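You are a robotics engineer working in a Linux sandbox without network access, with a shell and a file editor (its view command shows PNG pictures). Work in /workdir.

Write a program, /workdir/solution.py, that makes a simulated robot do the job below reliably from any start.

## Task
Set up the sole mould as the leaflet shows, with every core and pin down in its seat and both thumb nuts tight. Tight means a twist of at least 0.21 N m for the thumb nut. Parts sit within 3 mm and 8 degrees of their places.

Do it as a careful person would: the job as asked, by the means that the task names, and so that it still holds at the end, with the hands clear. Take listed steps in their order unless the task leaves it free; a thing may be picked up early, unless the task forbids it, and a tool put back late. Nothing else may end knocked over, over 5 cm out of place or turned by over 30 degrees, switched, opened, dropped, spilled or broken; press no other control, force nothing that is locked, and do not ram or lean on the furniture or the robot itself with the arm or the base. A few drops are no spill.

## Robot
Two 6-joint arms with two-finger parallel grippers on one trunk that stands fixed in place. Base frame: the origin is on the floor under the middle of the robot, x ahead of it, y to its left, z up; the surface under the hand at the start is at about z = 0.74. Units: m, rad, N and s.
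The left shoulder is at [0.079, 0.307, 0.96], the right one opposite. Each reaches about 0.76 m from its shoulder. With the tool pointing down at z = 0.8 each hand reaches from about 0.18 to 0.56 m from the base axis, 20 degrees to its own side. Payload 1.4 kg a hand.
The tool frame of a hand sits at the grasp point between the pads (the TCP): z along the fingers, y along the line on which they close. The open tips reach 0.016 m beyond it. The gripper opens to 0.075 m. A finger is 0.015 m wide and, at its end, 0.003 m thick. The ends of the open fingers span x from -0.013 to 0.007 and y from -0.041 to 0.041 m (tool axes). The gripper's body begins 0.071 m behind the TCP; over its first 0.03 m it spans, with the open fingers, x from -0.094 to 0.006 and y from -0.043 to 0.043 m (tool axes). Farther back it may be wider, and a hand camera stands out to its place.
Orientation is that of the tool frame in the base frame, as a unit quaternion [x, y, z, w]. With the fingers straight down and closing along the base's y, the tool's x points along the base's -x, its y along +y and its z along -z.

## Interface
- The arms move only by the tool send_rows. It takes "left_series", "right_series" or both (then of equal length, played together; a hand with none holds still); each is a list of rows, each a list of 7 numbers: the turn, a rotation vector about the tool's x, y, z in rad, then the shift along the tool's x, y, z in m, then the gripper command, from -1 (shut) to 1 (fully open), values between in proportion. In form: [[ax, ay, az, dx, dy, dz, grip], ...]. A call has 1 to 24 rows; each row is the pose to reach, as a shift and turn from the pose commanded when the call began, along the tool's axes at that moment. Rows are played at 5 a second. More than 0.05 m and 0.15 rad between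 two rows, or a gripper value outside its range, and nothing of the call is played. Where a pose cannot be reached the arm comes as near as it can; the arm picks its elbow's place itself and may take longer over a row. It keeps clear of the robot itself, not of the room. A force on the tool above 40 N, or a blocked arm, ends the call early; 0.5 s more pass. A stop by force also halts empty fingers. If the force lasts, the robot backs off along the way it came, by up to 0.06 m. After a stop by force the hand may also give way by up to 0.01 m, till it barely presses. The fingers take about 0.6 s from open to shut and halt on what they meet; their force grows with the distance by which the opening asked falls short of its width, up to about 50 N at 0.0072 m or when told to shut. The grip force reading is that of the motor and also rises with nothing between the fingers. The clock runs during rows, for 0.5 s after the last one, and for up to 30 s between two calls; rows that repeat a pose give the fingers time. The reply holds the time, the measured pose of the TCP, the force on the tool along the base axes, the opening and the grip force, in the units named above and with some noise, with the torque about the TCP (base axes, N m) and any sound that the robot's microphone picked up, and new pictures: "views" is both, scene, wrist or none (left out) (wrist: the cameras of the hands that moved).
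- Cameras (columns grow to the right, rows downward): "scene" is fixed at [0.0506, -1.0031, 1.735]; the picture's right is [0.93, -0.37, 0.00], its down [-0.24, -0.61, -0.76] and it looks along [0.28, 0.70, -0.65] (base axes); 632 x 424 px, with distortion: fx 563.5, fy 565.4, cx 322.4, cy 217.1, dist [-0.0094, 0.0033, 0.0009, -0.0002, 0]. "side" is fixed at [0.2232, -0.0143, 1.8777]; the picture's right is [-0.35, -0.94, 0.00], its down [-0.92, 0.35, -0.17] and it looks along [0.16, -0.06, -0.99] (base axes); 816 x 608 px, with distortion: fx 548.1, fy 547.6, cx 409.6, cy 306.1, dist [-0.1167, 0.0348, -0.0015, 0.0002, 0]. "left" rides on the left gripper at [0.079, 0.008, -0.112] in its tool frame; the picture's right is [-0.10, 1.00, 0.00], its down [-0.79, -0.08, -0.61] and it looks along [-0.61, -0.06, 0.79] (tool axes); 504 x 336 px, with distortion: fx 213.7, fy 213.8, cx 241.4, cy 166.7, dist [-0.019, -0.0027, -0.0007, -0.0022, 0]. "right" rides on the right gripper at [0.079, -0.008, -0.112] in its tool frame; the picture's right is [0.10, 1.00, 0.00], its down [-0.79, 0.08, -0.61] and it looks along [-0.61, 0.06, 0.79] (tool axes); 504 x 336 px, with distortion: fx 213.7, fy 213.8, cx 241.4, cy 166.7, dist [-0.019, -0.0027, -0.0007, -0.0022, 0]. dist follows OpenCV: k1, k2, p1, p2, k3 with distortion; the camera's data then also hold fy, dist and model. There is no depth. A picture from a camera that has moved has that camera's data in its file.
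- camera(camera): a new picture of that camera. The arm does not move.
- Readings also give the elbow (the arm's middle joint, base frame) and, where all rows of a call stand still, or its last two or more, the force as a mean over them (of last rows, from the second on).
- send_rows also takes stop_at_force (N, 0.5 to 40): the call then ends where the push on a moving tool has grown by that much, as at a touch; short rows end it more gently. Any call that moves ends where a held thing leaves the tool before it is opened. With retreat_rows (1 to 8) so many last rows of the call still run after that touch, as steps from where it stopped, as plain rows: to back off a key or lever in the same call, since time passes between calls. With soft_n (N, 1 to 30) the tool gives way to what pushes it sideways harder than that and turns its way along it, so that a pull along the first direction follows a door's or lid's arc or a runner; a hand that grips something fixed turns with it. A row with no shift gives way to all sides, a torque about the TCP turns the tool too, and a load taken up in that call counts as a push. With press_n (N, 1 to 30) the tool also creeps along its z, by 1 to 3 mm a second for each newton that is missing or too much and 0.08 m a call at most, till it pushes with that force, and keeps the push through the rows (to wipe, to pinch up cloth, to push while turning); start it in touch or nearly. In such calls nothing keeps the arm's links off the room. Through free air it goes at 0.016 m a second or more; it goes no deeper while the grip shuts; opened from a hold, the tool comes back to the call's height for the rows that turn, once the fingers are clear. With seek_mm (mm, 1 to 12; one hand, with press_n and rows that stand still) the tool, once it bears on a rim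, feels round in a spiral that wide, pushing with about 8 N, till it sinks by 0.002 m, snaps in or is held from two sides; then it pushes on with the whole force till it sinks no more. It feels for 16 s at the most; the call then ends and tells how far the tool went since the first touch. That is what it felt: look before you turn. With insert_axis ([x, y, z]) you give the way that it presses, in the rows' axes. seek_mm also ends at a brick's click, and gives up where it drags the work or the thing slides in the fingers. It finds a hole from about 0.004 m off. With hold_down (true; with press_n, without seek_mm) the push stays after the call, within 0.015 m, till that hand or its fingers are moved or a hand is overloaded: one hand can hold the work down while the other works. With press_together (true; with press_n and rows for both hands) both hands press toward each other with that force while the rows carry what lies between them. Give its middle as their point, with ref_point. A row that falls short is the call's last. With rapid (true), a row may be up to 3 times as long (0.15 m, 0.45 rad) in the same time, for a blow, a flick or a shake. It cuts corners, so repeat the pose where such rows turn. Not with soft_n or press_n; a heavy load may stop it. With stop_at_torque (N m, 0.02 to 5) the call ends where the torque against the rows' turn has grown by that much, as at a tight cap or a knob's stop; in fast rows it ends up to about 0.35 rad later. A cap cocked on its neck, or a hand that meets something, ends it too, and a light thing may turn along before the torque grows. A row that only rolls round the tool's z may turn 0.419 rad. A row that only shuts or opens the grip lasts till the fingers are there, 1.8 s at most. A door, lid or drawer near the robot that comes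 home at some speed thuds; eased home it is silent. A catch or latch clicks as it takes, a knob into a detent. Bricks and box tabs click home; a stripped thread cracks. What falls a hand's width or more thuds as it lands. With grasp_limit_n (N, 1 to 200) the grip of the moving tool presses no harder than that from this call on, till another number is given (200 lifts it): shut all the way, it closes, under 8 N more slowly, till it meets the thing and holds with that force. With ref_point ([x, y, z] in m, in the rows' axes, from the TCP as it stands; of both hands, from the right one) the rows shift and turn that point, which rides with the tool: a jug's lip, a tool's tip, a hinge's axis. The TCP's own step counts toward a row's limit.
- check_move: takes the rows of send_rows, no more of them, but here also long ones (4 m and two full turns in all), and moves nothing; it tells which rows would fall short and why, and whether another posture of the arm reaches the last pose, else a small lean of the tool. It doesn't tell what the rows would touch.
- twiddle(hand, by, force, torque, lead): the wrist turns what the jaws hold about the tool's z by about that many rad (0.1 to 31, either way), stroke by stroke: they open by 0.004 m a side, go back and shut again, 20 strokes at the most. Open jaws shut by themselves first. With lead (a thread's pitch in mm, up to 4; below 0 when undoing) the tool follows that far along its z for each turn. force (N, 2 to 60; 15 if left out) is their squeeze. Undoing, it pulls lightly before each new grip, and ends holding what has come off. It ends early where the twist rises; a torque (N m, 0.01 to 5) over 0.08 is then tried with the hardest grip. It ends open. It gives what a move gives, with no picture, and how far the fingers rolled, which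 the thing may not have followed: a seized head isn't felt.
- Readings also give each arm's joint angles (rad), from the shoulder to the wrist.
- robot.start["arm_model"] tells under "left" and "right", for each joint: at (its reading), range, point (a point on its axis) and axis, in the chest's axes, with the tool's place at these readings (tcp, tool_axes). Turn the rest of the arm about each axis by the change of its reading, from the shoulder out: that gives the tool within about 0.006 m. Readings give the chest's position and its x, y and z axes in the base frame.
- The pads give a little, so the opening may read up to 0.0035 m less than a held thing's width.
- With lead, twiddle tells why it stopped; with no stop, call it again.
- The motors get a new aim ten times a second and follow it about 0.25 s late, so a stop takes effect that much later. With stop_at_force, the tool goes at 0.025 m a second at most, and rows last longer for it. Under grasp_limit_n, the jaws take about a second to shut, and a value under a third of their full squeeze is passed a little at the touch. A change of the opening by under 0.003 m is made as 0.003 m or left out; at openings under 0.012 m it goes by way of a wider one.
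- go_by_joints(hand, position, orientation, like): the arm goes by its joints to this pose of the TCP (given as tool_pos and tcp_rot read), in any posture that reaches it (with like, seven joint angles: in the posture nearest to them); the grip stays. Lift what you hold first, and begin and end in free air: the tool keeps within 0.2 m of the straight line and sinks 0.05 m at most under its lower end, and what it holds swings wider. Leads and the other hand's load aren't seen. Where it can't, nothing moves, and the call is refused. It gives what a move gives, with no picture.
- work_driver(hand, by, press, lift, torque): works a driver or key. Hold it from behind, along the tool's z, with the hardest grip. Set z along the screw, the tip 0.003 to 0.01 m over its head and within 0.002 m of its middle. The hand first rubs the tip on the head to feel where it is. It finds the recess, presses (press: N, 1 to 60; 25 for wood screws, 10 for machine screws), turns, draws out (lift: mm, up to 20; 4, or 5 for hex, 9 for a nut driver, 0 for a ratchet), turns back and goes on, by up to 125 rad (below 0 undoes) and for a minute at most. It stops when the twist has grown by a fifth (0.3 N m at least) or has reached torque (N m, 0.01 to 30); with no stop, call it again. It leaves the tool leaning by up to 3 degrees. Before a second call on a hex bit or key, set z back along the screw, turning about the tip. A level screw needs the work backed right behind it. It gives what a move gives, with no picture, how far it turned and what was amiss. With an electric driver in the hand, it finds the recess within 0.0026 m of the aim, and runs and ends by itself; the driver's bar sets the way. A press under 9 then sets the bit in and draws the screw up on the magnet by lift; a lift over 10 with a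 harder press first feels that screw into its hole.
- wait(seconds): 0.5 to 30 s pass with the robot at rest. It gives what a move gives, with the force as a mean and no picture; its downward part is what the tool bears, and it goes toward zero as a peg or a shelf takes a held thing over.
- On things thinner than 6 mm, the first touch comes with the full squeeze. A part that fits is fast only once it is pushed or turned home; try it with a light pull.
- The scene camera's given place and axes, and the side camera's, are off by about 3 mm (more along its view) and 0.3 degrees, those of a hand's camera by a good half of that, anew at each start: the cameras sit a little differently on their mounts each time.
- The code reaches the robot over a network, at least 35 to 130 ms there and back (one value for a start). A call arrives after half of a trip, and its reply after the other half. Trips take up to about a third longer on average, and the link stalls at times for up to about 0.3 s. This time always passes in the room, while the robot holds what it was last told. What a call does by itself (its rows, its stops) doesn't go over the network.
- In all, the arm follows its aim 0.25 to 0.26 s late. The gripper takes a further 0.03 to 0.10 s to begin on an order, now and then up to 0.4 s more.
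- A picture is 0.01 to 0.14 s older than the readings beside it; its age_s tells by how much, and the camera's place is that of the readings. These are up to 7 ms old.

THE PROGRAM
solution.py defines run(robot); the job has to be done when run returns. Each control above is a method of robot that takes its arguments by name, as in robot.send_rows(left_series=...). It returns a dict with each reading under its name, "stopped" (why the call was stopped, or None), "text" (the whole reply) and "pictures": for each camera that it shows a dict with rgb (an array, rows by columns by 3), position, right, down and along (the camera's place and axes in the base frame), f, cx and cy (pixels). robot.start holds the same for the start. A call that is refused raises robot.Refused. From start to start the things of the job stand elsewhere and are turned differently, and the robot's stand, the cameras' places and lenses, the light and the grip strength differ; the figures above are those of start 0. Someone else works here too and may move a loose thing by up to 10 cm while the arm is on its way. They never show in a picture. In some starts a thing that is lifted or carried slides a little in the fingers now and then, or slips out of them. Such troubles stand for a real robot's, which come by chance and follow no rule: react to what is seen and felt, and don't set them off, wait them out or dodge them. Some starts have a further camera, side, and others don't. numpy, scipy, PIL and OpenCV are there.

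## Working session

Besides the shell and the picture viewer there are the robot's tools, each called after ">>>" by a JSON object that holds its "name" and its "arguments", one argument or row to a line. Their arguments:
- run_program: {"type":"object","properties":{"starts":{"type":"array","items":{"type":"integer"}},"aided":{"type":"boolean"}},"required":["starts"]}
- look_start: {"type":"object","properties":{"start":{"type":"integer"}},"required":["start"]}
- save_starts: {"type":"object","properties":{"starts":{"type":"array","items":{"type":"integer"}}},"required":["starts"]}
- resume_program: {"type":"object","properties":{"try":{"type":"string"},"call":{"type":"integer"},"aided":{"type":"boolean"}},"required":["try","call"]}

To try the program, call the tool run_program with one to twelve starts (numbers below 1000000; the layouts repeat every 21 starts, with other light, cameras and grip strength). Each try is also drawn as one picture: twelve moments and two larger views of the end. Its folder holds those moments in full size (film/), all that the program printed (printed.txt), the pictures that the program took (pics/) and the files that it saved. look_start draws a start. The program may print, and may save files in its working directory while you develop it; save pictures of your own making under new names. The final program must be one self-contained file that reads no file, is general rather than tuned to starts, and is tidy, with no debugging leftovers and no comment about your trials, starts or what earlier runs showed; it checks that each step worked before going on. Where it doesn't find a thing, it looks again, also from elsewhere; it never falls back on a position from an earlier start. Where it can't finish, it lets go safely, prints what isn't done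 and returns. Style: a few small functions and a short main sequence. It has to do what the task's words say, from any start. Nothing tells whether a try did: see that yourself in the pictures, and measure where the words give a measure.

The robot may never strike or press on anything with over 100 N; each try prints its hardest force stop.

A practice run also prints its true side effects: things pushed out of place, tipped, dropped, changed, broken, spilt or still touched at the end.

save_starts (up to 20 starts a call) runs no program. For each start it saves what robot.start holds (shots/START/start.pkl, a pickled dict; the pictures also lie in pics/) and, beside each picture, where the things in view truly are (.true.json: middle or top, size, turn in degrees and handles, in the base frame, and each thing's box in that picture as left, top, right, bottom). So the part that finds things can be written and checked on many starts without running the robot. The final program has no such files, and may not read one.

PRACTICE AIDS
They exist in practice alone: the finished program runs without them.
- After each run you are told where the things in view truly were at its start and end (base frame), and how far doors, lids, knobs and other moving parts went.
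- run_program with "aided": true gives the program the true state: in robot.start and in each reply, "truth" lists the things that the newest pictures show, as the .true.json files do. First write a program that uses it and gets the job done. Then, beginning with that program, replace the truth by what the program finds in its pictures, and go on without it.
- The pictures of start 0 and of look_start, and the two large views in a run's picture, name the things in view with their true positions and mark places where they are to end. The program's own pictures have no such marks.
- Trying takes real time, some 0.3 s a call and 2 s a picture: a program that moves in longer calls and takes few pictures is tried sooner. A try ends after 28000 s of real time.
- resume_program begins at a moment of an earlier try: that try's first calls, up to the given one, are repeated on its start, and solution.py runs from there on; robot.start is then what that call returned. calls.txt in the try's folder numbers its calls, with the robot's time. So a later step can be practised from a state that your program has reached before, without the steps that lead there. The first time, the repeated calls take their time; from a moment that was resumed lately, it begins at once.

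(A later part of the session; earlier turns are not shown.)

```bash
cd /workdir; cat src/vision.py src/arm.py
```

```text
# ---------------------------------------------------------------- pictures

CELL = 0.0025
GRID = np.stack(np.meshgrid(0.12 + np.arange(336) * CELL, -0.72 + np.arange(576) * CELL, indexing="ij"), -1)


class View:
    """A picture with its lens, the pose of its camera and the pixels that the hand blocks."""

    def __init__(self, picture):
        self.rgb = cv2.GaussianBlur(np.float32(picture["rgb"]), (0, 0), 0.6)
        self.soft = cv2.GaussianBlur(self.rgb, (0, 0), 1.5)
        self.f = np.array([picture["f"], picture.get("fy", picture["f"])])
        self.c = np.array([picture["cx"], picture["cy"]])
        self.dist = np.array(picture.get("dist", np.zeros(5)), float)
        axes = np.array([picture["right"], picture["down"], picture["along"]]).T
        self.T = pose(picture["position"], Rotation.from_matrix(axes).as_matrix())
        self.blocked = np.zeros(self.rgb.shape[:2], np.uint8)

    def project(self, points):
        local = apply(inv(self.T), points)
        xy = local[..., :2] / np.maximum(local[..., 2:], np.linalg.norm(local[..., :2], axis=-1, keepdims=True) / 2 + 1e-6)
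        x, y = xy[..., 0], xy[..., 1]
        r2 = x * x + y * y
        k1, k2, p1, p2, k3 = self.dist
        radial = 1 + r2 * (k1 + r2 * (k2 + r2 * k3))
        u = x * radial + 2 * p1 * x * y + p2 * (r2 + 2 * x * x)
        v = y * radial + p1 * (r2 + 2 * y * y) + 2 * p2 * x * y
        return np.stack([u, v], -1) * self.f + self.c

    def cover(self, layers, T):
        """The pixels that a part covers."""
        mask = np.zeros_like(self.blocked)
        for layer in layers:
            for z in np.linspace(layer.bottom, layer.top, 9 * (layer.top > layer.bottom)):
                polygons = [np.int32(self.project(apply(T, lifted(line, z))) * 8) for line in layer.outlines]
                cv2.fillPoly(mask, polygons, 1, shift=3)
        return mask

    def edges(self, layers, T, floor=0.0):
        """The edges of a part that this view would show, in the base frame."""
        found = []
        for layer in layers:
            if layer.ink != UNSEEN:
                edges = layer.contour(T, self.T[:3, 3])
                edges, others = edges[edges[:, 2] > floor], [other for other in layers if other is not layer]
                if layer.rim_only(T):
                    others = [other for other in others if (other.upper(T) - layer.upper(T)) * T[2, 2] > 0]
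                found.append(self.outside(edges, self.cover(others, T)) if others else edges)
        return np.vstack(found)

    def outside(self, edges, cover):
        """The edges that aren't hidden; the cover tells for each pixel up to which height they are."""
        return edges[lookup(cover, self.project(edges[:, :3]), 0) < edges[:, 2]]


def lookup(image, pixels, outside=1):
    u, v = np.rint(pixels[..., 0]).astype(int), np.rint(pixels[..., 1]).astype(int)
    inside = (u >= 3) & (v >= 3) & (u < image.shape[1] - 3) & (v < image.shape[0] - 3)
    return np.where(inside, image[v * inside, u * inside], outside)


def grown(mask, pixels):
    return cv2.dilate(mask, cv2.getStructuringElement(cv2.MORPH_ELLIPSE, (2 * pixels + 1,) * 2))


def edge_pixels(view, edges):
    """Pixel, outward normal and length in pixels of each edge."""
    at = view.project(edges[:, :3])
    step = (view.project(edges[:, :3] + edges[:, 3:6] * 0.1) - at) * 10
    length = np.linalg.norm(step, axis=1) + 1e-9
    normal = step[:, ::-1] * [1, -1] / length[:, None]
    out = view.project(edges[:, :3] + edges[:, 6:9] * 1e-4) - at
    return at, normal * np.sign((normal * out).sum(1))[:, None], np.minimum(length, 4)


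def find_edges(view, at, normal, ink, reach):
    """Offset along each normal to where the ink falls off most, and how clear that edge is."""
    offsets = np.arange(-reach - 1.5, reach + 1.6, 0.5)
    line = np.float32(at[:, None] + normal[:, None] * offsets[:, None])
    colours = cv2.remap(view.rgb, line, None, cv2.INTER_CUBIC, borderMode=cv2.BORDER_REPLICATE)
    level = (colours * ink[:, None]).sum(2)
    fall = level[:, :-4] - level[:, 4:]
    clear = fall / (colours.mean(2)[:, 2:-2] + 25)
    peak = (fall[:, 1:-1] >= fall[:, :-2]) & (fall[:, 1:-1] > fall[:, 2:]) & (lookup(view.blocked, line[:, 3:-3]) == 0)
    offsets, clear = offsets[3:-3], np.where(peak, clear[:, 1:-1], 0)
    best = np.argmax(clear / (1 + (offsets / reach) ** 2), 1)
    rows = np.arange(len(at))
    a, b, c = (fall[rows, best + k] for k in range(3))
    shift = np.clip(0.25 * (a - c) / np.minimum(a - 2 * b + c, -1e-6), -0.25, 0.25)
    return offsets[best] + shift, np.clip((clear[rows, best] - 0.03) / 0.09, 0, 1)


@dataclass
class Fit:
    """How edges have to move to lie on a picture."""
    motion: np.ndarray      # shift and turn about the centre of the fit
    info: np.ndarray        # how firmly the picture tells that motion
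    share: float = 0.0      # the part of the edges in view that matches
    length: float = 0.0     # pixels of edge in view


def fit_edges(view, edges, centre, spread, reaches=(6, 4, 3, 2, 2), guess=None):
    """Moves the edges onto the picture. The columns of spread are the motions to be expected."""
    x = np.r_[np.zeros(spread.shape[1]) if guess is None else guess, 0]
    fit = Fit(np.zeros(6), np.zeros((6, 6)))
    for reach in reaches:
        now = moved(edges, twist(spread @ x[:-1], centre))
        now = now[lookup(view.blocked, view.project(now[:, :3])) == 0]
        if len(now) < 5:
            return Fit(np.zeros(6), np.zeros((6, 6)))
        at, normal, size = edge_pixels(view, now)
        offset, clear = find_edges(view, at, normal, now[:, 9:], reach)
        slope = ((view.project(now[:, :3] + np.eye(3)[:, None] * 1e-5) - at) * normal).sum(2).T * 1e5
        blur = np.full(len(at), 0.25)  # the last unknown: all edges seem to lie a little farther out or in
        J = np.c_[slope, np.cross(now[:, :3] - centre, slope), blur]
        A, dx = np.c_[J[:, :6] @ spread, blur], 0 * x
        for width in (reach, reach / 2, reach / 4):
            weight = size * clear / (1 + ((offset - A @ dx) / width) ** 2) ** 2
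            dx = np.linalg.solve(A.T * weight @ A + np.eye(len(x)), A.T @ (weight * offset) - x)
        x[:-1] += dx[:-1]
        match = (clear > 0.2) / (1 + (offset - A @ dx) ** 4 / 0.4)
        H = J.T * weight @ J
        info = H[:6, :6] - np.outer(H[6, :6], H[6, :6]) / (H[6, 6] + 1)
        fit = Fit(spread @ x[:-1], info, size @ match / size.sum(), size.sum())
    return fit


def search_edges(view, edges, centre, spread, tries=4000):
    """Like fit_edges, from farther off: many motions are scored and the best ones refined."""
    at, normal, _ = edge_pixels(view, edges)
    near = np.flatnonzero(np.all(np.abs(at - view.c) < view.c + 20, 1))
    if len(near) < 5:
        return Fit(np.zeros(6), np.zeros((6, 6)))
    near = near[::len(near) // 150 + 1]
    guesses = np.random.default_rng(0).uniform(-2, 2, (tries, spread.shape[1]))
    motions = guesses @ spread.T
    points = np.einsum("kij,nj->kni", Rotation.from_rotvec(motions[:, 3:]).as_matrix(), edges[near, :3] - centre)
    at = view.project(points + centre + motions[:, None, :3])
    inner, outer = (cv2.remap(view.soft, np.float32(at + k * normal[near]), None, cv2.INTER_LINEAR) for k in (-2, 2))
    fall = ((inner - outer) * edges[near, 9:]).sum(2) / ((inner + outer).mean(2) / 2 + 25)
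    score = (np.clip(fall, -0.05, 0.15) * (lookup(view.blocked, at) == 0)).sum(1)
    fits = [fit_edges(view, edges, centre, spread, guess=guesses[k]) for k in np.argsort(-score)[:max(tries // 500, 1)]]
    return max(fits, key=lambda fit: fit.share ** 2 * fit.length)


def laid_flat(view, z):
    """The colour that a picture shows at a height over each cell of the table, and the cells that it shows."""
    at = view.project(np.dstack([GRID, np.full(GRID.shape[:2], z)]))
    colours = cv2.GaussianBlur(cv2.remap(view.rgb, np.float32(at), None, cv2.INTER_LINEAR), (0, 0), 1.0)
    return colours, grown(np.uint8(lookup(view.blocked, at)), 2) == 0


def shows_table(view):
    colours = laid_flat(view, TABLE)[0]
    return colours[..., 1] > 1.12 * colours[..., 0] + 3


def ink_slopes(view, ink, z):
    """For each cell the way that an ink falls off, as a complex number."""
    colours, shown = laid_flat(view, z)
    dx, dy = np.gradient(colours @ np.float32(ink))
    slope = -(dx + 1j * dy) / (colours.mean(2) + 25) * shown
    return np.complex64(slope / (np.abs(slope) + 0.04))


def likely_poses(view, layers, z, allowed, count=5):
    """The poses, over the whole table, at which the outline of a part that stands at this height shows best."""
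    edges = np.vstack([moved(layer.rim, flat(z=z + layer.top)) for layer in layers])
    inks = {tuple(ink) for ink in edges[:, 9:]} - {UNSEEN}
    spectra = {ink: fft.fft2(ink_slopes(view, ink, np.median(edges[:, 2]))) for ink in inks}
    place, out = edges[:, 0] + 1j * edges[:, 1], (edges[:, 6] + 1j * edges[:, 7]) * np.linalg.norm(edges[:, 3:6], axis=1)
    yaws = np.linspace(0, 2 * np.pi, 4 * int(np.abs(place).max() / CELL / 2 + 3), endpoint=False)
    scores = []
    for turn in np.exp(1j * yaws):
        cells = np.rint(place * turn / CELL)
        total = 0
        for ink, spectrum in spectra.items():
            pattern, own = np.zeros_like(spectrum), np.all(edges[:, 9:] == ink, 1)
            np.add.at(pattern, (cells[own].real.astype(int), cells[own].imag.astype(int)), out[own] * turn)
            total = total + spectrum * fft.fft2(pattern).conj()
        scores.append(fft.ifft2(total).real * allowed)
    scores, poses = np.array(scores), []
    for _ in range(count):
        k, i, j = np.unravel_index(np.argmax(scores), scores.shape)
        poses.append(flat(*GRID[i, j], z, yaws[k]))
        alike = np.cos(yaws - yaws[k]) > (0.8 if np.ptp(np.abs(place[:16])) > 1e-4 else -2)
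        scores[alike, max(i - 5, 0):i + 6, max(j - 5, 0):j + 6] = 0
    return poses


def settle(view, kind, T, floor, shifts=()):
    """The pose near T at which a part shows best, and how well. It may be higher or lower by about one of the shifts."""
    spread, found = np.diag([0.0006, 0.0006, 0.0015, 0.012, 0.012, 0.01]), []
    for shift in (0, *shifts):
        start = pose(UP * shift) @ T
        fit = fit_edges(view, view.edges(kind.layers, start, floor), start[:3, 3], spread, (3, 2, 2))
        found.append((twist(fit.motion, start[:3, 3]) @ start, fit.share - 0.2 * (shift != 0)))
    return max(found, key=lambda match: match[1])


def triangulate(views, layers, T):
    """The pose near T, at any height and leaning any way, at which a part fits several pictures."""
    spread = np.diag(np.repeat([0.006, 0.25], 3))
    for reach in (8, 8, 6, 6, 4, 4, 3, 2):
        fits = [fit_edges(view, view.edges(layers, T), T[:3, 3], spread, (reach,)) for view in views]
        info = sum(fit.info for fit in fits) + np.linalg.inv(spread) ** 2
        T = twist(np.linalg.solve(info, sum(fit.info @ fit.motion for fit in fits)), T[:3, 3]) @ T
    return T


FINGER = np.array([[-45.5, 0, -45], [-17.7, 0, 0.4], [-4.45, 0, 15.1], [5.9, 0, 15.25], [6.95, 2.3, 14.75],
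                   [7.1, 7.1, -12.55], [7.35, 21.95, -49], [7, 27, -64], [-60, 27, -75], [-70, 0, -75]]) / 1000


def finger_edges(opening):
    """The edges of the fingers that their own camera shows, in the tool frame."""
    rows = []
    for side in (1, -1):
        corners = (FINGER + [0, opening / 2, 0]) * [1, side, 1]
        outward = [[0, -side, 0]] * 3 + [UP] + [[0, side, 0]] * 2
        for a, b, out, count in zip(corners, corners[1:], outward, (12, 6, 3, 2, 10, 16)):
            rows += [np.r_[a + (b - a) * (k + 0.5) / count, (b - a) / count, out, DARK] for k in range(count)]
    return np.array(rows)


def hand_mask(view, tool, opening):
    """The pixels that a hand covers in its own camera."""
    mask = np.zeros_like(view.blocked)
    finger = FINGER + [0, opening / 2, 0]
    body = np.array([[0.007, opening / 2 + 0.027, -0.06], [0, 0.05, -0.073], [-0.06, 0.06, -0.075], [0, 0.05, -0.11]])
    pieces = finger[1:6], finger[[0, 1, 5, 6, 7, 8, 9]], np.vstack([body, body * [1, -1, 1]])
    for points, side in product(pieces, (1, -1)):
        pixels = view.project(apply(tool, points * [1, side, 1]))
        cv2.fillConvexPoly(mask, cv2.convexHull(np.int32(np.rint(pixels))), 1)
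    return grown(mask, 2)


def true_mount(view, given, opening):
    """Where a camera truly sits on its hand, from the fingers in its picture."""
    view.T = given
    view.blocked[int(0.69 * len(view.blocked)):] = 1
    spread = np.diag(np.repeat([0.002, 0.003], 3))
    fit = fit_edges(view, finger_edges(opening), given[:3, 3], spread, (14, 10, 6, 3, 2, 2))
    return inv(twist(fit.motion, given[:3, 3])) @ given if fit.share > 0.4 else given


# ---------------------------------------------------------------- moving an arm

STIFFNESS = np.array([80, 80, 80, 10, 10, 10.0])
BAND = np.array([8.5, 14, 19, 21, 18, 14]) / 1000     # how far friction makes a joint trail its aim
BAND_PER_REACH = np.array([0, 0.04, 0, 0, 0, 0])
SAG = np.array([0, -4.5, -4, -1, 0, 0]) / 1000
BACKLASH = np.array([2, 0.5, 0.5, 1, 1.5, 1]) / 1000
KICK = np.array([2.15, 1.8, 2.0, 1.8, 1.65, 1.95])     # a short kick of so many bands just stirs a joint
KICK_GAIN = np.array([0.3, 0.5, 0.5, 0.25, 0.27, 0.33])
KICK_SCATTER = np.array([2.5, 5, 7, 3, 2, 1.5]) / 1000
WIDEST = 0.075


class Arm:
    """An arm: its readings, the model of their errors, and its moves."""

    def __init__(self, world, hand, slots):
        self.world, self.robot, self.hand, self.slots = world, world.robot, hand, slots
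        self.base = LINKS[0] * [1, SIDE[hand], 1]
        self.errors = np.r_[np.zeros(22), -10, np.zeros(6), -3, -1.5, -0.7, -1.3, -2.5, -1.3, np.zeros(6)] / 1000
        self.held = self.grasp = self.origin = None     # the part in the hand, its pose there, and where it came from
        self.jams = []                                  # tool poses at which something was in the way
        self.jaws, self.squeeze, self.play = WIDEST, 200, np.zeros(6)
        start = self.robot.start
        self.q = self.aim = joints_from_reading(hand, start["arm_model"][hand]["at"])
        self.opening = start[hand + "_grip_width"]
        view = View(start["pictures"][hand])
        self.given_mount = inv(forward(hand, self.q)) @ view.T
        self.mount = true_mount(view, self.given_mount, self.opening)

    def model(self, q, play=0):
        """The true pose of the tool at these readings, and how it depends on the errors: those of the joints,
        the stand and the tool, the play in the gears, and a rest that holds only near the present posture."""
        x = self.errors
        by_joint = np.hstack([np.eye(6), np.diag(np.sin(q)), np.diag(np.cos(q))])
        q = q + by_joint @ x[:18] + play * x[29:35]
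        T = forward(self.hand, q)
        J = jacobian(self.hand, q, T[:3, 3])
        A = np.hstack([J @ by_joint, lever(T[:3, 3] - self.base)[:, :5], np.kron(np.eye(2), T[:3, :3]), J * play, np.eye(6)])
        return twist(np.r_[x[18:23], 0], self.base) @ twist(x[35:], T[:3, 3]) @ T @ pose(x[23:26], rot(x[26:29])), A

    @property
    def T(self):
        return self.model(self.q, self.play)[0]

    @property
    def place(self):
        return self.T[:3, 3]

    def tilt_doubt(self):
        A = self.model(self.q)[1][3:5]
        return np.sqrt(np.max(A @ self.world.P[np.ix_(self.slots, self.slots)] @ A.T))

    def solve(self, T):
        """The readings at which the tool truly has this pose."""
        q = inverse(self.hand, T)
        for _ in range(3):
            q = inverse(self.hand, forward(self.hand, q) @ inv(self.model(q)[0]) @ T)
        return q

    def solve_near(self, T):
        """Like solve, but draws the pose toward the arm's base until it is within reach."""
        inward = (self.base - T[:3, 3]) * [1, 1, 0]
        for share in np.arange(0, 0.3, 0.002):
            q = self.solve(pose(inward * share) @ T)
            if q[2] > Q_MIN[2] + 0.02:
                break
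        return np.clip(q, Q_MIN, Q_MAX)

    def band(self, q):
        return BAND + BAND_PER_REACH * np.linalg.norm(forward(self.hand, q)[:2, 3] - self.base[:2])

    def take_reading(self, q):
        keep = np.exp(-np.linalg.norm(q - self.q) / 0.7)
        self.errors[35:] *= keep
        self.world.blur(self.slots[35:], keep, SCATTER * (1 - keep ** 2))
        self.q, self.play = q, np.clip((self.aim - self.rest(q)) / self.band(q), -1, 1)

    def take_reply(self, reply):
        self.take_reading(read_joints(self.hand, reply))
        self.opening = reply[self.hand + "_grip_width"]
        slack = jacobian(self.hand, self.q, self.place) * BACKLASH / 2
        self.world.blur(self.slots[35:], 1, slack @ slack.T)
        note("state", hand=self.hand, q=self.q, aim=self.aim, tool=self.T, rest=self.rest(self.q), held=self.held and self.held.name, opening=self.opening)  # dev

    def picture(self):
        view = View(self.robot.camera(camera=self.hand)["pictures"][self.hand])
        self.take_reading(inverse(self.hand, view.T @ inv(self.given_mount)))
        view.T = self.T @ self.mount
        view.blocked = hand_mask(view, self.T, self.opening)
        return view

    def rest(self, q, push=0.0):
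        """The aim at which the joints just bear the load at q, and push the tool down with some force."""
        tool = forward(self.hand, q)
        torque = -jacobian(self.hand, q, tool[:3, 3])[2] * push
        if self.held:
            torque += jacobian(self.hand, q, (tool @ self.held.local)[:3, 3])[2] * self.held.kind.mass * 9.81
        return q + SAG + torque / STIFFNESS

    def anchor(self):
        """Aims at where the arm stands, so that the commanded pose is known again."""
        self.aim = np.clip(self.q, Q_MIN, Q_MAX)
        T = forward(self.hand, self.aim)
        self.take_reply(self.robot.go_by_joints(hand=self.hand, position=T[:3, 3].tolist(),
                                                orientation=Rotation.from_matrix(T[:3, :3]).as_quat().tolist()))

    def send(self, aims):
        """Plays joint aims, one a row. Tells why the arm was stopped, if it was."""
        aims = np.clip(aims, Q_MIN - 0.02, Q_MAX)
        note("send", hand=self.hand, aims=aims, q=self.q)  # dev
        for first in range(0, len(aims), 24):
            back = inv(forward(self.hand, self.aim))
            steps = [back @ forward(self.hand, q) for q in aims[first:first + 24]]
            rows = [[*rotvec(D[:3, :3]).tolist(), *D[:3, 3].tolist(), min(2 * float(self.jaws) / WIDEST - 1, 1)] for D in steps]
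            reply = self.robot.send_rows(**{self.hand + "_series": rows}, rapid=True, grasp_limit_n=self.squeeze)
            self.aim = aims[first:first + 24][-1]
            self.take_reply(reply)
            if reply["stopped"] or "out of reach" in reply["text"]:
                for arm in self.world.arms:
                    arm.anchor()
                if self.held and "left the tool" in reply["text"]:
                    raise Slip("it slipped out of the fingers")
                return reply["stopped"] or "out of reach"
        return None

    def follow(self, path, push=0.0):
        """Goes through joint angles, with the aim ahead by what friction and load take.
        Friction alone can look like an obstacle, so only a second stop counts."""
        for _ in range(2):
            aims, way, last = [], np.zeros(6), self.q
            for q in path:
                way, last = np.clip(way + (q - last) / 0.005, -1, 1), q
                aims.append(self.rest(q, push) + way * self.band(q))
            stop = self.send(aims + aims[-1:])
            if not stop:
                return
            path = path[np.argmin(np.linalg.norm(np.array(path) - self.q, axis=1)):]
            if np.abs(path[-1] - self.q).max() < 0.025:
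                return
        raise Trouble(stop)

    def swing(self, goal):
        """Goes by the joints, without dipping under the lower end of the way."""
        ends = [forward(self.hand, q)[:3, 3] for q in (self.q, goal)]
        rows = max(np.abs(goal - self.q).max() / 0.16, np.linalg.norm(ends[1] - ends[0]) / 0.028)
        path = [self.q + (goal - self.q) * share for share in eased(rows)]
        for q in path:
            place = forward(self.hand, q)[:3, 3]
            q[1] += max(0, min(ends[0][2], ends[1][2]) - place[2]) / min(jacobian(self.hand, q, place)[2, 1], -0.2)
        self.follow(path)

    def glide(self, T, step=0.012, push=0.0):
        """Takes the tool to a pose along a straight line."""
        start = self.T
        motion = difference(T, start)
        rows = max(np.linalg.norm(motion[:3]) / step, np.linalg.norm(motion[3:]) / 0.15)
        self.follow([self.solve_near(twist(motion * share, start[:3, 3]) @ start) for share in eased(rows)], push)

    def nudge(self, dq, extra):
        """Moves joints by less than their friction band, with a short kick."""
        rest, band = self.rest(self.q), np.sign(dq) * self.band(self.q)
        self.send([rest - 0.8 * band, rest + KICK * band + dq / KICK_GAIN + extra, rest - 0.8 * band, rest + dq / 2])

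    def wiggle(self, T, push):
        """Presses toward a pose, with the joints rocking so that they don't stick."""
        q = self.solve(T)
        aim = self.rest(q, push) + np.clip((q - self.q) / 0.005, -1, 1) * self.band(q)
        rock = [BAND * [1, 0, 1, 1, 1, 1] * np.cos(k * np.pi / 2 + np.array([0, 0, 1.5, 1.5, 0, 1])) for k in range(8)]
        self.send([*(aim + np.array(rock)), aim])

    def set_jaws(self, opening, squeeze=200):
        self.jaws, self.squeeze = opening, squeeze
        self.send([self.rest(self.q)] * 4)


def eased(rows):
    """Shares of a way that starts and ends gently."""
    count = int(rows) + 3
    return 0.5 - 0.5 * np.cos(np.pi * np.arange(1, count + 1) / count)
```

```bash
cd /workdir; cat src/plan.py; cat dev.py; cat exp/e10.py; cat exp/events.py exp/exam.py; cat ed.py build.sh
```

```text
# ---------------------------------------------------------------- choosing grips and viewpoints

PAD = np.array([0.0005, 0, 0.008])
LEANS = np.r_[1:40:3, 40:47:1.5] * DEG
CARRY = TABLE + 0.1
HOVER = 0.005


@dataclass
class Carry:
    """A way to move a part with one grip."""
    cost: float = np.inf
    arm: Arm = None
    grip: tuple = None
    opening: float = WIDEST     # of the jaws as they come down
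    hold: np.ndarray = None     # the pose of the tool on the part
    goal: Thing = None          # the seat that the part ends in


def heading_to(arm, place):
    return np.arctan2(*(place - arm.base)[1::-1])


def grip_frame(kind, grip):
    return flat(*grip[:2], (kind.tips + kind.layers[0].top) / 2, grip[2])


def hold_pose(kind, grip, lean, deep=1.0, up=UP):
    """The pose of the tool on a part, given which of the part's directions points up.
    On a part that has to be turned back the fingertips stay a little short."""
    frame, R = grip_frame(kind, grip), tool_turn(0, lean)
    x, _, z = up @ frame[:3, :3]
    under = (frame[2, 3] - kind.tips) * deep + (FINGER[1:5] @ R[2]).min()
    return frame @ pose(R=rot([0, np.arctan2(x, z), 0])) @ pose([-R[0] @ (PAD + UP * 0.0035 * (z < 0.5)), 0, -under], R)


@lru_cache
def hand_points(opening):
    """Points on the fingers, the gripper's body and the camera, in the tool frame."""
    finger = np.vstack([np.linspace(a, b, 8) for a, b in zip(FINGER, np.roll(FINGER, -1, 0))]) + [0, opening / 2, 0]
    body = [(x, y, -0.069 - 0.22 * x * (y < 0.04)) for x, y in product(np.linspace(-0.094, 0.006, 8), np.linspace(0, 0.047, 5))]
    camera = list(product([0.06, 0.08, 0.109], np.linspace(0, 0.032, 5), [-0.086, -0.11, -0.135]))
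    half = np.vstack([finger, body, camera])
    return np.vstack([half, half * [1, -1, 1]])


def is_clear(tool, heights, opening):
    points = apply(tool, hand_points(opening))
    return np.all(points[:, 2] > height_at(heights, points) + 0.001)


def strain(arm, tool, heights, opening, lift=0.0):
    """How awkward it is to reach a tool pose and to lift from there; infinite where the hand would touch something."""
    if leeway(inverse(arm.hand, pose((arm.base - tool[:3, 3]) * 0.04) @ tool)) < -0.02 or not is_clear(tool, heights, opening):
        return np.inf
    room = leeway(arm.solve(pose(UP * lift) @ tool))
    jams = sum(np.linalg.norm(difference(tool, jam) / np.repeat([0.03, 0.3], 3)) < 1 for jam in arm.jams)
    return 0.05 / (room + 0.02) ** 2 + jams if room > 0.02 else np.inf


def slant(tool):
    return ((np.arccos(-tool[2, 2]) + 0.2) / 0.6) ** 2 / 2


def setting_strain(arm, goal, hold, heights, width):
    return slant(goal.T @ hold) + strain(arm, goal.T @ hold, heights, width + 0.01, min(goal.kind.depth, 0.02) + HOVER)


def turned(seat, turn):
    return replace(seat, local=seat.local @ flat(yaw=turn))


def carries(arm, start, goal, heights, lean, deep, slack):
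    """The ways for an arm to take a part from a pose to a seat, with the fingers at one lean, so deep and so far open."""
    kind, up, takes = goal.kind, start[2, :3], []
    for grip in kind.grips:
        if abs(up[1] * np.cos(grip[2]) - up[0] * np.sin(grip[2])) < 0.55:
            hold, opening = hold_pose(kind, grip, lean, deep, up), min(grip[3] + slack, WIDEST)
            cost = strain(arm, start @ hold, heights, opening)
            if cost < 3:
                takes.append(Carry(cost / 2 + slant(start @ hold) + 10 * (1 - deep), arm, grip, opening, hold))
    for rank, way in enumerate(sorted(takes, key=lambda way: way.cost)):
        for turn in TURNS if kind.round and rank < 2 else [0]:
            end, dislike = turned(goal, turn), (3 if kind is STAMP and up[2] > 0.99 else 0.05) * (turn != 0)
            if abs((end.T @ way.hold)[2, 1]) < 0.1:
                yield replace(way, goal=end, cost=way.cost + dislike + setting_strain(arm, end, way.hold, heights, way.grip[3]))


def best_carry(world, start, goal, heights):
    """The least awkward way to take a part from a pose to a seat. The grip is shallow or cramped only if it has to be."""
    best, leans = Carry(), LEANS if start[2, 2] > 0.7 else np.r_[LEANS, -LEANS]
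    for room in ((1.0, 0.018), (0.65, 0.018), (0.3, 0.018), (0.6, 0.008)):
        if best.cost > 8:
            ways = [way for arm, lean in product(world.arms, leans) for way in carries(arm, start, goal, heights, lean, *room)]
            best = min([best, *ways], key=lambda way: way.cost)
    return best


def clear_spot(world, heights):
    """A free place on the table in front of the plate, where both arms reach."""
    room = cv2.distanceTransform(np.uint8(heights < TABLE + 0.001), cv2.DIST_L2, 5) * CELL
    wish = [world.plate.place[0] - 0.225, 0]
    cost = np.linalg.norm(GRID - wish, axis=2) - 3 * np.minimum(room, 0.085)
    return GRID[np.unravel_index(np.argmin(cost), cost.shape)]


def stops(world, part, heights, stance):
    """Seats where a part may be left in a stance, to be taken up with another grip.
    Over the table a hand can't lean far enough to change the stance, so the part is left to tip the last bit."""
    if part.hole and stance == 0:
        return [part.hole]
    tilt = (90 * stance + 11 * (stance < stance_of(part.T))) * DEG
    yaws = TURNS[::3] if np.sin(tilt) > 0.1 else [0] if part.kind.round else TURNS[[0, 2, -2, 4, -4]]
    spot = flat(*clear_spot(world, heights), TABLE, yaw_of(world.plate.T))
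    return [Thing(part.name, part.kind, None, spot @ flat(yaw=yaw) @ part.kind.tilted(tilt)) for yaw in yaws]


def plan_carry(world, part, seat):
    """The next carry that brings a part toward its seat; one that has fallen over is first turned back."""
    heights, stance = world.heights([part]), stance_of(part.T)
    goals = stops(world, part, heights, stance - 1) if stance else [seat]

    def onward(start):
        return min((best_carry(world, start, goal, heights) for goal in goals), key=lambda way: way.cost)

    best = onward(part.T)
    for stop in stops(world, part, heights, stance) if best.cost > 4 + 4 * stance else []:
        first = best_carry(world, part.T, stop, heights)
        cost = 0.3 * first.cost + onward(stop.T).cost + 1 if first.arm else np.inf
        if cost < best.cost:
            best = replace(first, cost=cost)
    return best


def viewpoint(arm, point, distance, bearing):
    """Joint angles from which a hand's camera sees a point: from above, or else at a slant along a bearing."""
    found, aim = [(np.inf, None)], arm.mount[:3, :3] @ [0, -0.15, 1]
    wish = -UP if bearing is None else tool_turn(heading_to(arm, point) + bearing * DEG, 32 * DEG)[:, 2]
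    for heading, lean in product(np.arange(-150, 151, 15) * DEG, np.arange(-35, 30, 7) * DEG):
        R = tool_turn(heading, lean)
        tool = pose(point - R @ (aim * distance + arm.mount[:3, 3]), R)
        tool[2, 3] = max(tool[2, 3], CARRY)
        q = inverse(arm.hand, tool)
        if leeway(q) > 0.12 and tool[0, 3] > 0.28 and tool[1, 3] * SIDE[arm.hand] > -0.15:
            found.append((0.05 * abs(q[5]) - wish @ R @ aim, q))
    return min(found, key=lambda view: view[0])[1]
import sys,os,glob,json,pickle,time
sys.path.insert(0,'/workdir')
from util import *
for _f in ('kin','log','shapes','vision','world','arm','plan','job'):
    if os.path.exists(f'/workdir/src/{_f}.py'): exec(compile(open(f'/workdir/src/{_f}.py').read(),f'src/{_f}.py','exec'))
np.set_printoptions(suppress=True,linewidth=200,precision=4)
def raw(v): return np.clip(v.rgb,0,255).astype(np.uint8)
def ortho(v,T,xr,yr,res):
    xs=np.arange(xr[0],xr[1],res);ys=np.arange(yr[1],yr[0],-res)
    X,Y=np.meshgrid(xs,ys)
    uv=v.project(apply(T,np.stack([X,Y,0*X],-1))).astype(np.float32)
    return cv2.remap(raw(v),uv[...,0],uv[...,1],cv2.INTER_CUBIC)
def save(name,im,k=1):
    if k!=1: im=cv2.resize(im,None,fx=k,fy=k,interpolation=cv2.INTER_CUBIC if k>1 else cv2.INTER_AREA)
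    cv2.imwrite(f'/workdir/v/{name}.png',im[...,::-1] if im.ndim==3 else im)
def grid(ims,n):
    ims=list(ims)
    while len(ims)%n: ims.append(np.zeros_like(ims[0]))
    return np.vstack([np.hstack(ims[i:i+n]) for i in range(0,len(ims),n)])
def load(run):
    f=open(sorted(glob.glob(f'/workdir/runs/{run}/log.pkl')+glob.glob(f'/workdir/runs/{run}*/log.pkl'),key=len)[0],'rb');L=[]
    while True:
        try: L.append(pickle.load(f))
        except Exception: return L
gam=lambda im,g=0.6:(255*(im/255.)**g).astype(np.uint8)
def draw(v,E,k=3,g=0.7,col=(255,0,0),im=None):
    if im is None: im=cv2.resize(gam(raw(v),g),None,fx=k,fy=k,interpolation=cv2.INTER_CUBIC)
    at=v.project(E[:,:3]);at=at[lookup(v.blocked,at)==0]
    for u in np.rint((at+0.5)*k-0.5).astype(int):
        if 0<=u[0]<im.shape[1] and 0<=u[1]<im.shape[0]: im[u[1]:u[1]+1+(k>3),u[0]:u[0]+1+(k>3)]=col
    return im
class Fake:
    def __init__(s,st): s.start=st
def true_world(s):
    w=World(Fake(start(s)));w.put(w.plate,flat(0.579,-0.05,TABLE,-np.pi/2));tr=truth(s)
    key=lambda n:'heel' if 'heel' in n else 'nut' if 'nut' in n else n.replace('mould ','')
    for t in w.things[1:]:
        if t.parent is None:
            for o in tr:
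                if key(o['name'])==key(t.name): w.put(t,flat(*o['centre'][:2],TABLE,o['yaw']*DEG));tr.remove(o);break
    return w
def lean_of(H): return np.arctan2(-H[2,0],-H[2,2])/DEG
def fmt(x,k=1000,d=1): return '['+' '.join(f'{v*k:.{d}f}' for v in x)+']'
def xyz(T): return fmt(T[:3,3])+f' yaw {np.arctan2(T[1,0],T[0,0])/DEG:.0f} tilt {np.arccos(np.clip(T[2,2],-1,1))/DEG:.1f}'
def story(run,a=0,b=10**9,kinds=None,L=None):
    for n,g,r,c in L or load(run):
        if not a<=c<=b: continue
        if r and r.get('stopped'): print(c,'STOPPED',r['stopped'])
        if r and n!='start':
            for k in r:
                if 'sound' in k or 'heard' in k: print(c,k,r[k])
        if kinds and n not in kinds.split(): continue
        if n=='learn': print(c,n,g['thing'],f"sur {g['surprise']:.0f} sh {g['share']:.2f} len {g['length']:.0f}",fmt(g['motion']))
        elif n=='state': print(c,n,g['hand'][0],fmt(g['tool'][:3,3]),'q',fmt(g['q'],1000,0),'lag',fmt(g['aim']-g['rest'],1000,0),f"{g['opening']*1000:.1f}")
        elif n=='plan': print(c,n,g['thing'],g['hand'],f"lean {lean_of(g['hold']):.0f} head {g['grip'][2]/DEG:.0f} cost {g['cost']:.1f}",g['final'])
        elif n=='look': print(c,n,g['hand'],g['seen'])
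        elif r is None and n!='send':
            print(c,n,*[f'{k}='+(xyz(v) if getattr(v,'shape',0)==(4,4) else fmt(v) if isinstance(v,np.ndarray) else f'{v:.3g}' if isinstance(v,float) else str(v)) for k,v in g.items() if k not in('weighted','q','hand','held')])
KINDS={t.name:t.kind for t in list_seats(None,None)};KINDS.update({'plate':PLATE,'pin rack':RACK})
def looks(run,L=None):
    out={};pic=None
    for n,g,r,c in L or load(run):
        if n=='camera': pic=r['pictures'][g['camera']];tr=r.get('truth')
        if n=='look': out[c]=dict(g,pic=pic,truth=tr,c=c)
    return out
def view_of(g):
    v=View(g['pic']);v.T=g['cam'];v.blocked=hand_mask(v,g['tool'],g['opening']);return v
def overlay(g,k=2,crop=None,lines=True,gm=0.7):
    v=view_of(g);im=cv2.resize(gam(g['pic']['rgb'],gm),None,fx=k,fy=k,interpolation=cv2.INTER_CUBIC)
    if lines:
        for n,T in g['things'].items(): draw(v,v.edges(KINDS[n].layers,T),k,im=im,col=(0,255,255) if n==g['held'] else (255,0,0))
    if crop: im=np.ascontiguousarray(im[crop[1]*k:crop[3]*k,crop[0]*k:crop[2]*k])
    cv2.putText(im,str(g['c']),(3,16),0,0.6,(255,255,0),2);return im
KEY=lambda n:next(k for k in ['heel','left toe','right toe','stamp','strap','bush','left ring','right ring','nut','rack','plate',''] if k in n.replace('mould ',''))
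MID={'heel':(0,-0.0005,.0105),'left toe':(0,0,.0095),'right toe':(0,0,.0095),'stamp':(0,0,.0145),'strap':(0,0,.015),'bush':(0,0,.014),'left ring':(0,-0.0018,.009),'right ring':(0,-0.0018,.009),'nut':(0,0,.0075),'rack':(0,0,0.01)}
def true_of(g,name,T=None):
    T=g['things'][name] if T is None else T;p=apply(flat(0.579,-0.05,TABLE,-np.pi/2)@inv(g['things']['plate'])@T,MID[KEY(name)]);C=[o for o in g['truth'] or [] if KEY(o['name'])==KEY(name) and 'centre' in o]
    if C:
        o=min(C,key=lambda o:np.linalg.norm(o['centre']-p));return o,np.array(o['centre'])-p
    return None,None
def heldstory(run,L=None,a=0,b=10**9):
    last=None;LK=looks(run,L)
    for c,g in LK.items():
        if g['held'] and a<=c<=b:
            o,d=true_of(g,g['held']);T=g['things'][g['held']]
            if g['held']!=last: print();print(g['held'],end=': ');prev=None
            last=g['held']
            if o is None: print(c,'none',end=' | ');continue
            cur=np.r_[d*1000,(o['tilt']-np.arccos(min(1,T[2,2]))/DEG)/1.5]
            if prev is None or np.abs(cur-prev).max()>1.3: print(c,fmt(d),f"t{o['tilt']:.0f}/{np.arccos(min(1,T[2,2]))/DEG:.0f}",end=' | ');prev=cur
    print()
def slides(run,L=None,thr=1.5):
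    """true in-hand change from the first picture after the grasp"""
    L=L or load(run);LK=looks(run,L);took=[(c,g) for n,g,r,c in L if n=='took']
    for c0,t in took:
        out=[];prev=None
        for c,g in LK.items():
            if c<c0: continue
            if c>c0 and g['held']!=t['thing']: break
            if g['q'][2]<-0.98: continue
            T=g['tool']@t['local'];o,d=true_of(g,t['thing'],T)
            if o is None or np.linalg.norm(d)>0.03: continue
            dy=(o['yaw']-yaw_of(T)/DEG+180)%360-180
            cur=np.r_[d*1000,(o['tilt']-np.arccos(min(1,T[2,2]))/DEG)/1.5]
            if prev is None or np.abs(cur-prev).max()>thr: out.append(f"{c} z{T[2,3]*1000:.0f} {fmt(d,1000,0)} t{o['tilt']:.0f}/{np.arccos(min(1,T[2,2]))/DEG:.0f}");prev=cur
        print(KEY(t['thing']),' | '.join(out[:6]))
def troubles(pat,extra='slid'):
    for d in sorted(glob.glob(f'/workdir/runs/{pat}_start*'),key=lambda d:int(d.split('start')[-1].split('_')[0])):
        L=load(d.split('/')[-1]);out=[];last=None
        for n,g,r,c in L:
            t=None
            if r and n!='start' and r.get('heard'): t=f"<{r['heard']}>"
            if n=='trouble': t=f"{KEY(g['thing'])}: {g['text'].split('): ')[-1][:28]}"
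            if n=='slid' and 'slid' in extra: t=f"SLID {KEY(g['thing'])} {g['near']:.2f}>{g['far']:.2f} {fmt(g['by'],1000,0)}"
            if t: out.append(f'{c}' if t==last else f'| {c} {t}');last=t
        print(d.split('/')[-1],*out)
def runs_of(pat): return [d.split('/')[-1] for d in sorted(glob.glob(f'/workdir/runs/{pat}_start*'),key=lambda d:int(d.split('start')[-1].split('_')[0]))]
def entries(pat):
    """per part: pushes of each entry"""
    for run in runs_of(pat):
        out='';n_trim=0
        for n,g,r,c in load(run):
            if n=='took': out+=' '+KEY(g['thing']).split()[-1][:2]+':';n_trim=0
            if n=='trim': n_trim+=1
            if n=='lowered': out+=f'({n_trim})';n_trim=0
            if n=='pushed': out+='p'
        print(run,out,c)
def recov(pat,only=None,w=1500):
    for run in runs_of(pat) or [pat]:
        L=load(run);out='';tr=None;last=None;things=None
        for n,g,r,c in L:
            if n=='camera' and g['camera'] in SIDE: tr=r.get('truth')
            if n=='look': things=g['things']
            t=None
            if n=='trouble': t=g['text'].split('): ')[-1].replace('it is ','').replace('the hand ','')[:16];t=('\n  '+KEY(g['thing'])+' ' if t=='dropped' else '')+t
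            if n=='found':
                o,d=true_of(dict(things=things,truth=tr),g['thing'],g['T']) if tr else (None,None)
                t=f"FOUND {g['spot'] or ''} t{np.arccos(np.clip(g['T'][2,2],-1,1))/DEG:.0f}"+(f"/{o['tilt']} {fmt(d,1000,0)}" if o else '')
            if n=='plan': t=f"plan {g['hand'][0]}{np.arctan2(-g['hold'][2,0],-g['hold'][2,2])/DEG:.0f}{'F' if g['final'] else ''}"
            if n in('took','lowered','drag'): t=n[:3]
            if t and t!=last: out+=f'|{c} {t}'
            last=t or last
        if only is None: print(run,out[:w]);continue
        for l in out.split('\n'):
            if any(k in l[:14] for k in only.split()): print(run[-7:],l[:w])
def crop(g,name,w=50,T=None,size=300,lines=False,gm=0.8):
    v=view_of(g);T=g['things'][name] if T is None else T;u=v.project(apply(T,UP*0.015)).astype(int);k=size//(2*w)
    im=cv2.resize(gam(g['pic']['rgb'],gm),None,fx=k,fy=k,interpolation=cv2.INTER_CUBIC)
    if lines: draw(v,v.edges(KINDS[name].layers,T),k,im=im)
    u=np.clip(u,0,[503,335])*k;im=cv2.copyMakeBorder(im,w*k,w*k,w*k,w*k,0)[u[1]:u[1]+2*w*k,u[0]:u[0]+2*w*k]
    im=cv2.resize(im,(size,size));cv2.putText(im,str(g['c']),(3,16),0,0.6,(255,255,0),2);return im
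def world_of(L,g):
    w=World(Fake(L[0][2]))
    for t in w.things:
        T=g['things'].get(t.name)
        if t.hole and T is not None and 'pin rack' in g['things'] and abs(T[2,3]-0.746)<1e-6: continue
        t.parent,t.local=None,T
    return w
def found_world(run,c):
    L=load(run);LK=looks(run,L);w=world_of(L,LK[max(k for k in LK if k<=c)])
    g=next(g for n,g,r,k in L if n=='found' and k==c);p=next(t for t in w.parts if t.name==g['thing']);w.put(p,g['T']);p.handled=True
    return w,p,LK
def marked(g,key,at=None,k=1):
    im=overlay(g,k,lines=False);M=g['things']['plate']@inv(flat(0.579,-0.05,TABLE,-np.pi/2))
    for o in g['truth'] or []:
        if 'centre' in o and KEY(o['name'])==key and (at is None or np.hypot(*np.subtract(o['centre'][:2],at))<0.01):
            u=view_of(g).project(apply(M,o['centre']))*k;cv2.circle(im,tuple(np.int32(u).tolist()),25*k,(255,0,0),1);cv2.putText(im,str(o['tilt']),tuple((np.int32(u)+22).tolist()),0,0.4,(255,0,0),1)
    return im

def run(robot):
    global take, tighten, flat_hand
    robot = logged(robot)
    world = World(robot)
    get_bearings(world)
    rng = np.random.default_rng(int(abs(world.plate.place[0]) * 1e9) % 100000)
    real_take, real_flat, drops = take, flat_hand, [None]
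    tighten = lambda world, part: None

    def flat_hand(world, arm, part, length, leans, tip):
        if len(leans) > 1 and length > 0.115 and part.kind is NUT and stance_of(part.T) == 0:
            return None, None
        return real_flat(world, arm, part, length, leans, tip)

    def take(world, part, carry):
        how, drops[0] = drops[0], None
        real_take(world, part, carry)
        arm = carry.arm
        if how == "here":
            arm.glide(twist(np.r_[rng.uniform(-0.008, 0.008, 2), rng.uniform(-0.03, 0.005), rng.uniform(-0.15, 0.15, 3)], arm.place) @ arm.T)
            arm.held = None
            arm.set_jaws(WIDEST)
        if how == "swing":
            goal = pose((carry.goal.place - arm.place) * [1, 1, 0] * rng.uniform(0.3, 0.5)) @ arm.T
            arm.held, arm.jaws = None, WIDEST
            arm.follow([arm.q + (arm.solve_near(goal) - arm.q) * k for k in np.linspace(0.15, 1, 6)])
        if how:
            raise Slip("dropped")

    for k in (4, 5, 6, 7, 8, 10, 13, 14):
        drops[0] = rng.choice(["here", "here", "swing"])
        try:
            fill(world, world.seats[k])
            print(world.seats[k].name, "done")
        except Trouble as t:
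            print(world.seats[k].name, "FAILED", t)
            clear_away(world)
"""collects the views of each examine into exp/events.pkl"""
exec(open('dev.py').read())
EV=pickle.load(open('exp/events.pkl','rb')) if os.path.exists('exp/events.pkl') else []
for p in sys.argv[1:]:
    for run in runs_of(p):
        L=load(run);LK=looks('',L);seen=set()
        for n,g,r,c in L:
            if n=='option' and c not in seen and len(seen)<12:
                seen.add(c);cs=[k for k in LK if k<=c][-3:]
                if not LK[c]['truth']: continue
                M=LK[c]['things']['plate']@inv(flat(0.579,-0.05,TABLE,-np.pi/2))
                tr=[dict(o,centre=apply(M,o['centre'])) for k in cs for o in LK[k]['truth'] if 'centre' in o and KEY(o['name'])==KEY(g['thing'])]
                EV.append(dict(run=run,c=c,name=g['thing'],looks=[LK[k] for k in cs],truth=tr,start=L[0][2]))
pickle.dump(EV,open('exp/events.pkl','wb'));print(len(EV))
"""replays examine on the recorded views"""
exec(open('dev.py').read())
EV=pickle.load(open('exp/events.pkl','rb'))
def world_at(e):
    w=World(Fake(e['start']));g=e['looks'][-1]
    for t in w.things: t.parent,t.local=None,g['things'].get(t.name)
    part=next(t for t in w.parts if t.name==e['name']);part.handled=True;part.last=np.zeros(3);return w,part
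def replay(i):
    global views_of,note
    e=EV[i];w,part=world_at(e);V=[view_of(g) for g in e['looks']];V=[v for i,v in enumerate(V) if all(np.abs(difference(v.T,u.T)).max()>0.04 for u in V[:i])];views_of=lambda *a:V;O=[]
    def note(n,**k):
        if n=='option': O.append(k)
    t=time.time();spot,agreed=examine(w,part,None,[s for s in (part.hole,w.seats[w.parts.index(part)]) if s and s.known]);part.local=spot and spot.T
    out=f"{i} {e['run']} {e['c']} {KEY(e['name'])} "
    def near(T): 
        p=apply(T,MID[KEY(part.name)]);o=min(e['truth'],key=lambda o:np.linalg.norm(o['centre']-p),default=None)
        return (np.linalg.norm(o['centre']-p)*1000,o['tilt']) if o else (999,0)
    if part.known:
        d,tl=near(part.T);mine=np.arccos(np.clip(part.T[2,2],-1,1))/DEG;s,fr=next((o['scores'],o['free']) for o in O if np.allclose(o['T'],part.T,atol=1e-6))
        out+=f"{'lead' if not agreed else 'ok ' if d<7 and abs(tl-mine)<15 else 'BAD'} d{d:.0f} t{mine:.0f}/{tl} {np.median(s):.2f}{' FREE'*(fr>0)}"
    else: out+='NONE'
    return out+f" false {max([np.median(o['scores']) for o in O if near(o['T'])[0]>20],default=-9):.2f} {time.time()-t:.0f}s"
def main(sel):
    from multiprocessing import Pool
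    cv2.setNumThreads(1)
    for r in Pool(2).imap(replay,[i for i,e in enumerate(EV) if any(s in e['name'] or s==str(i) for s in sel)]): print(r,flush=True)
if __name__=='__main__': main(sys.argv[1:])
def sub(f,a,b,n=1):
    p=f'/workdir/src/{f}.py';s=open(p).read()
    assert s.count(a)>=1,(f,a)
    assert n==0 or s.count(a)==n,(f,a,s.count(a))
    open(p,'w').write(s.replace(a,b))
def fn(f,name,new):
    """replaces a function or method"""
    import ast
    p=f'/workdir/src/{f}.py';s=open(p).read();L=s.split('\n')
    N=[n for n in ast.walk(ast.parse(s)) if isinstance(n,(ast.FunctionDef,ast.ClassDef)) and n.name==name]
    assert len(N)==1,(name,len(N));n=N[0]
    a=min([n.lineno]+[d.lineno for d in n.decorator_list])-1;b=n.end_lineno
    if not new:
        while L[a-1]=='': a-=1
    open(p,'w').write('\n'.join(L[:a]+(new.strip('\n').split('\n') if new else [])+L[b:]))
#!/bin/bash
cd /workdir
cat src/kin.py src/log.py src/shapes.py src/vision.py src/world.py src/arm.py src/plan.py src/job.py $1 > solution.py
python3 -c "import ast;ast.parse(open('solution.py').read())" && wc -l solution.py
```

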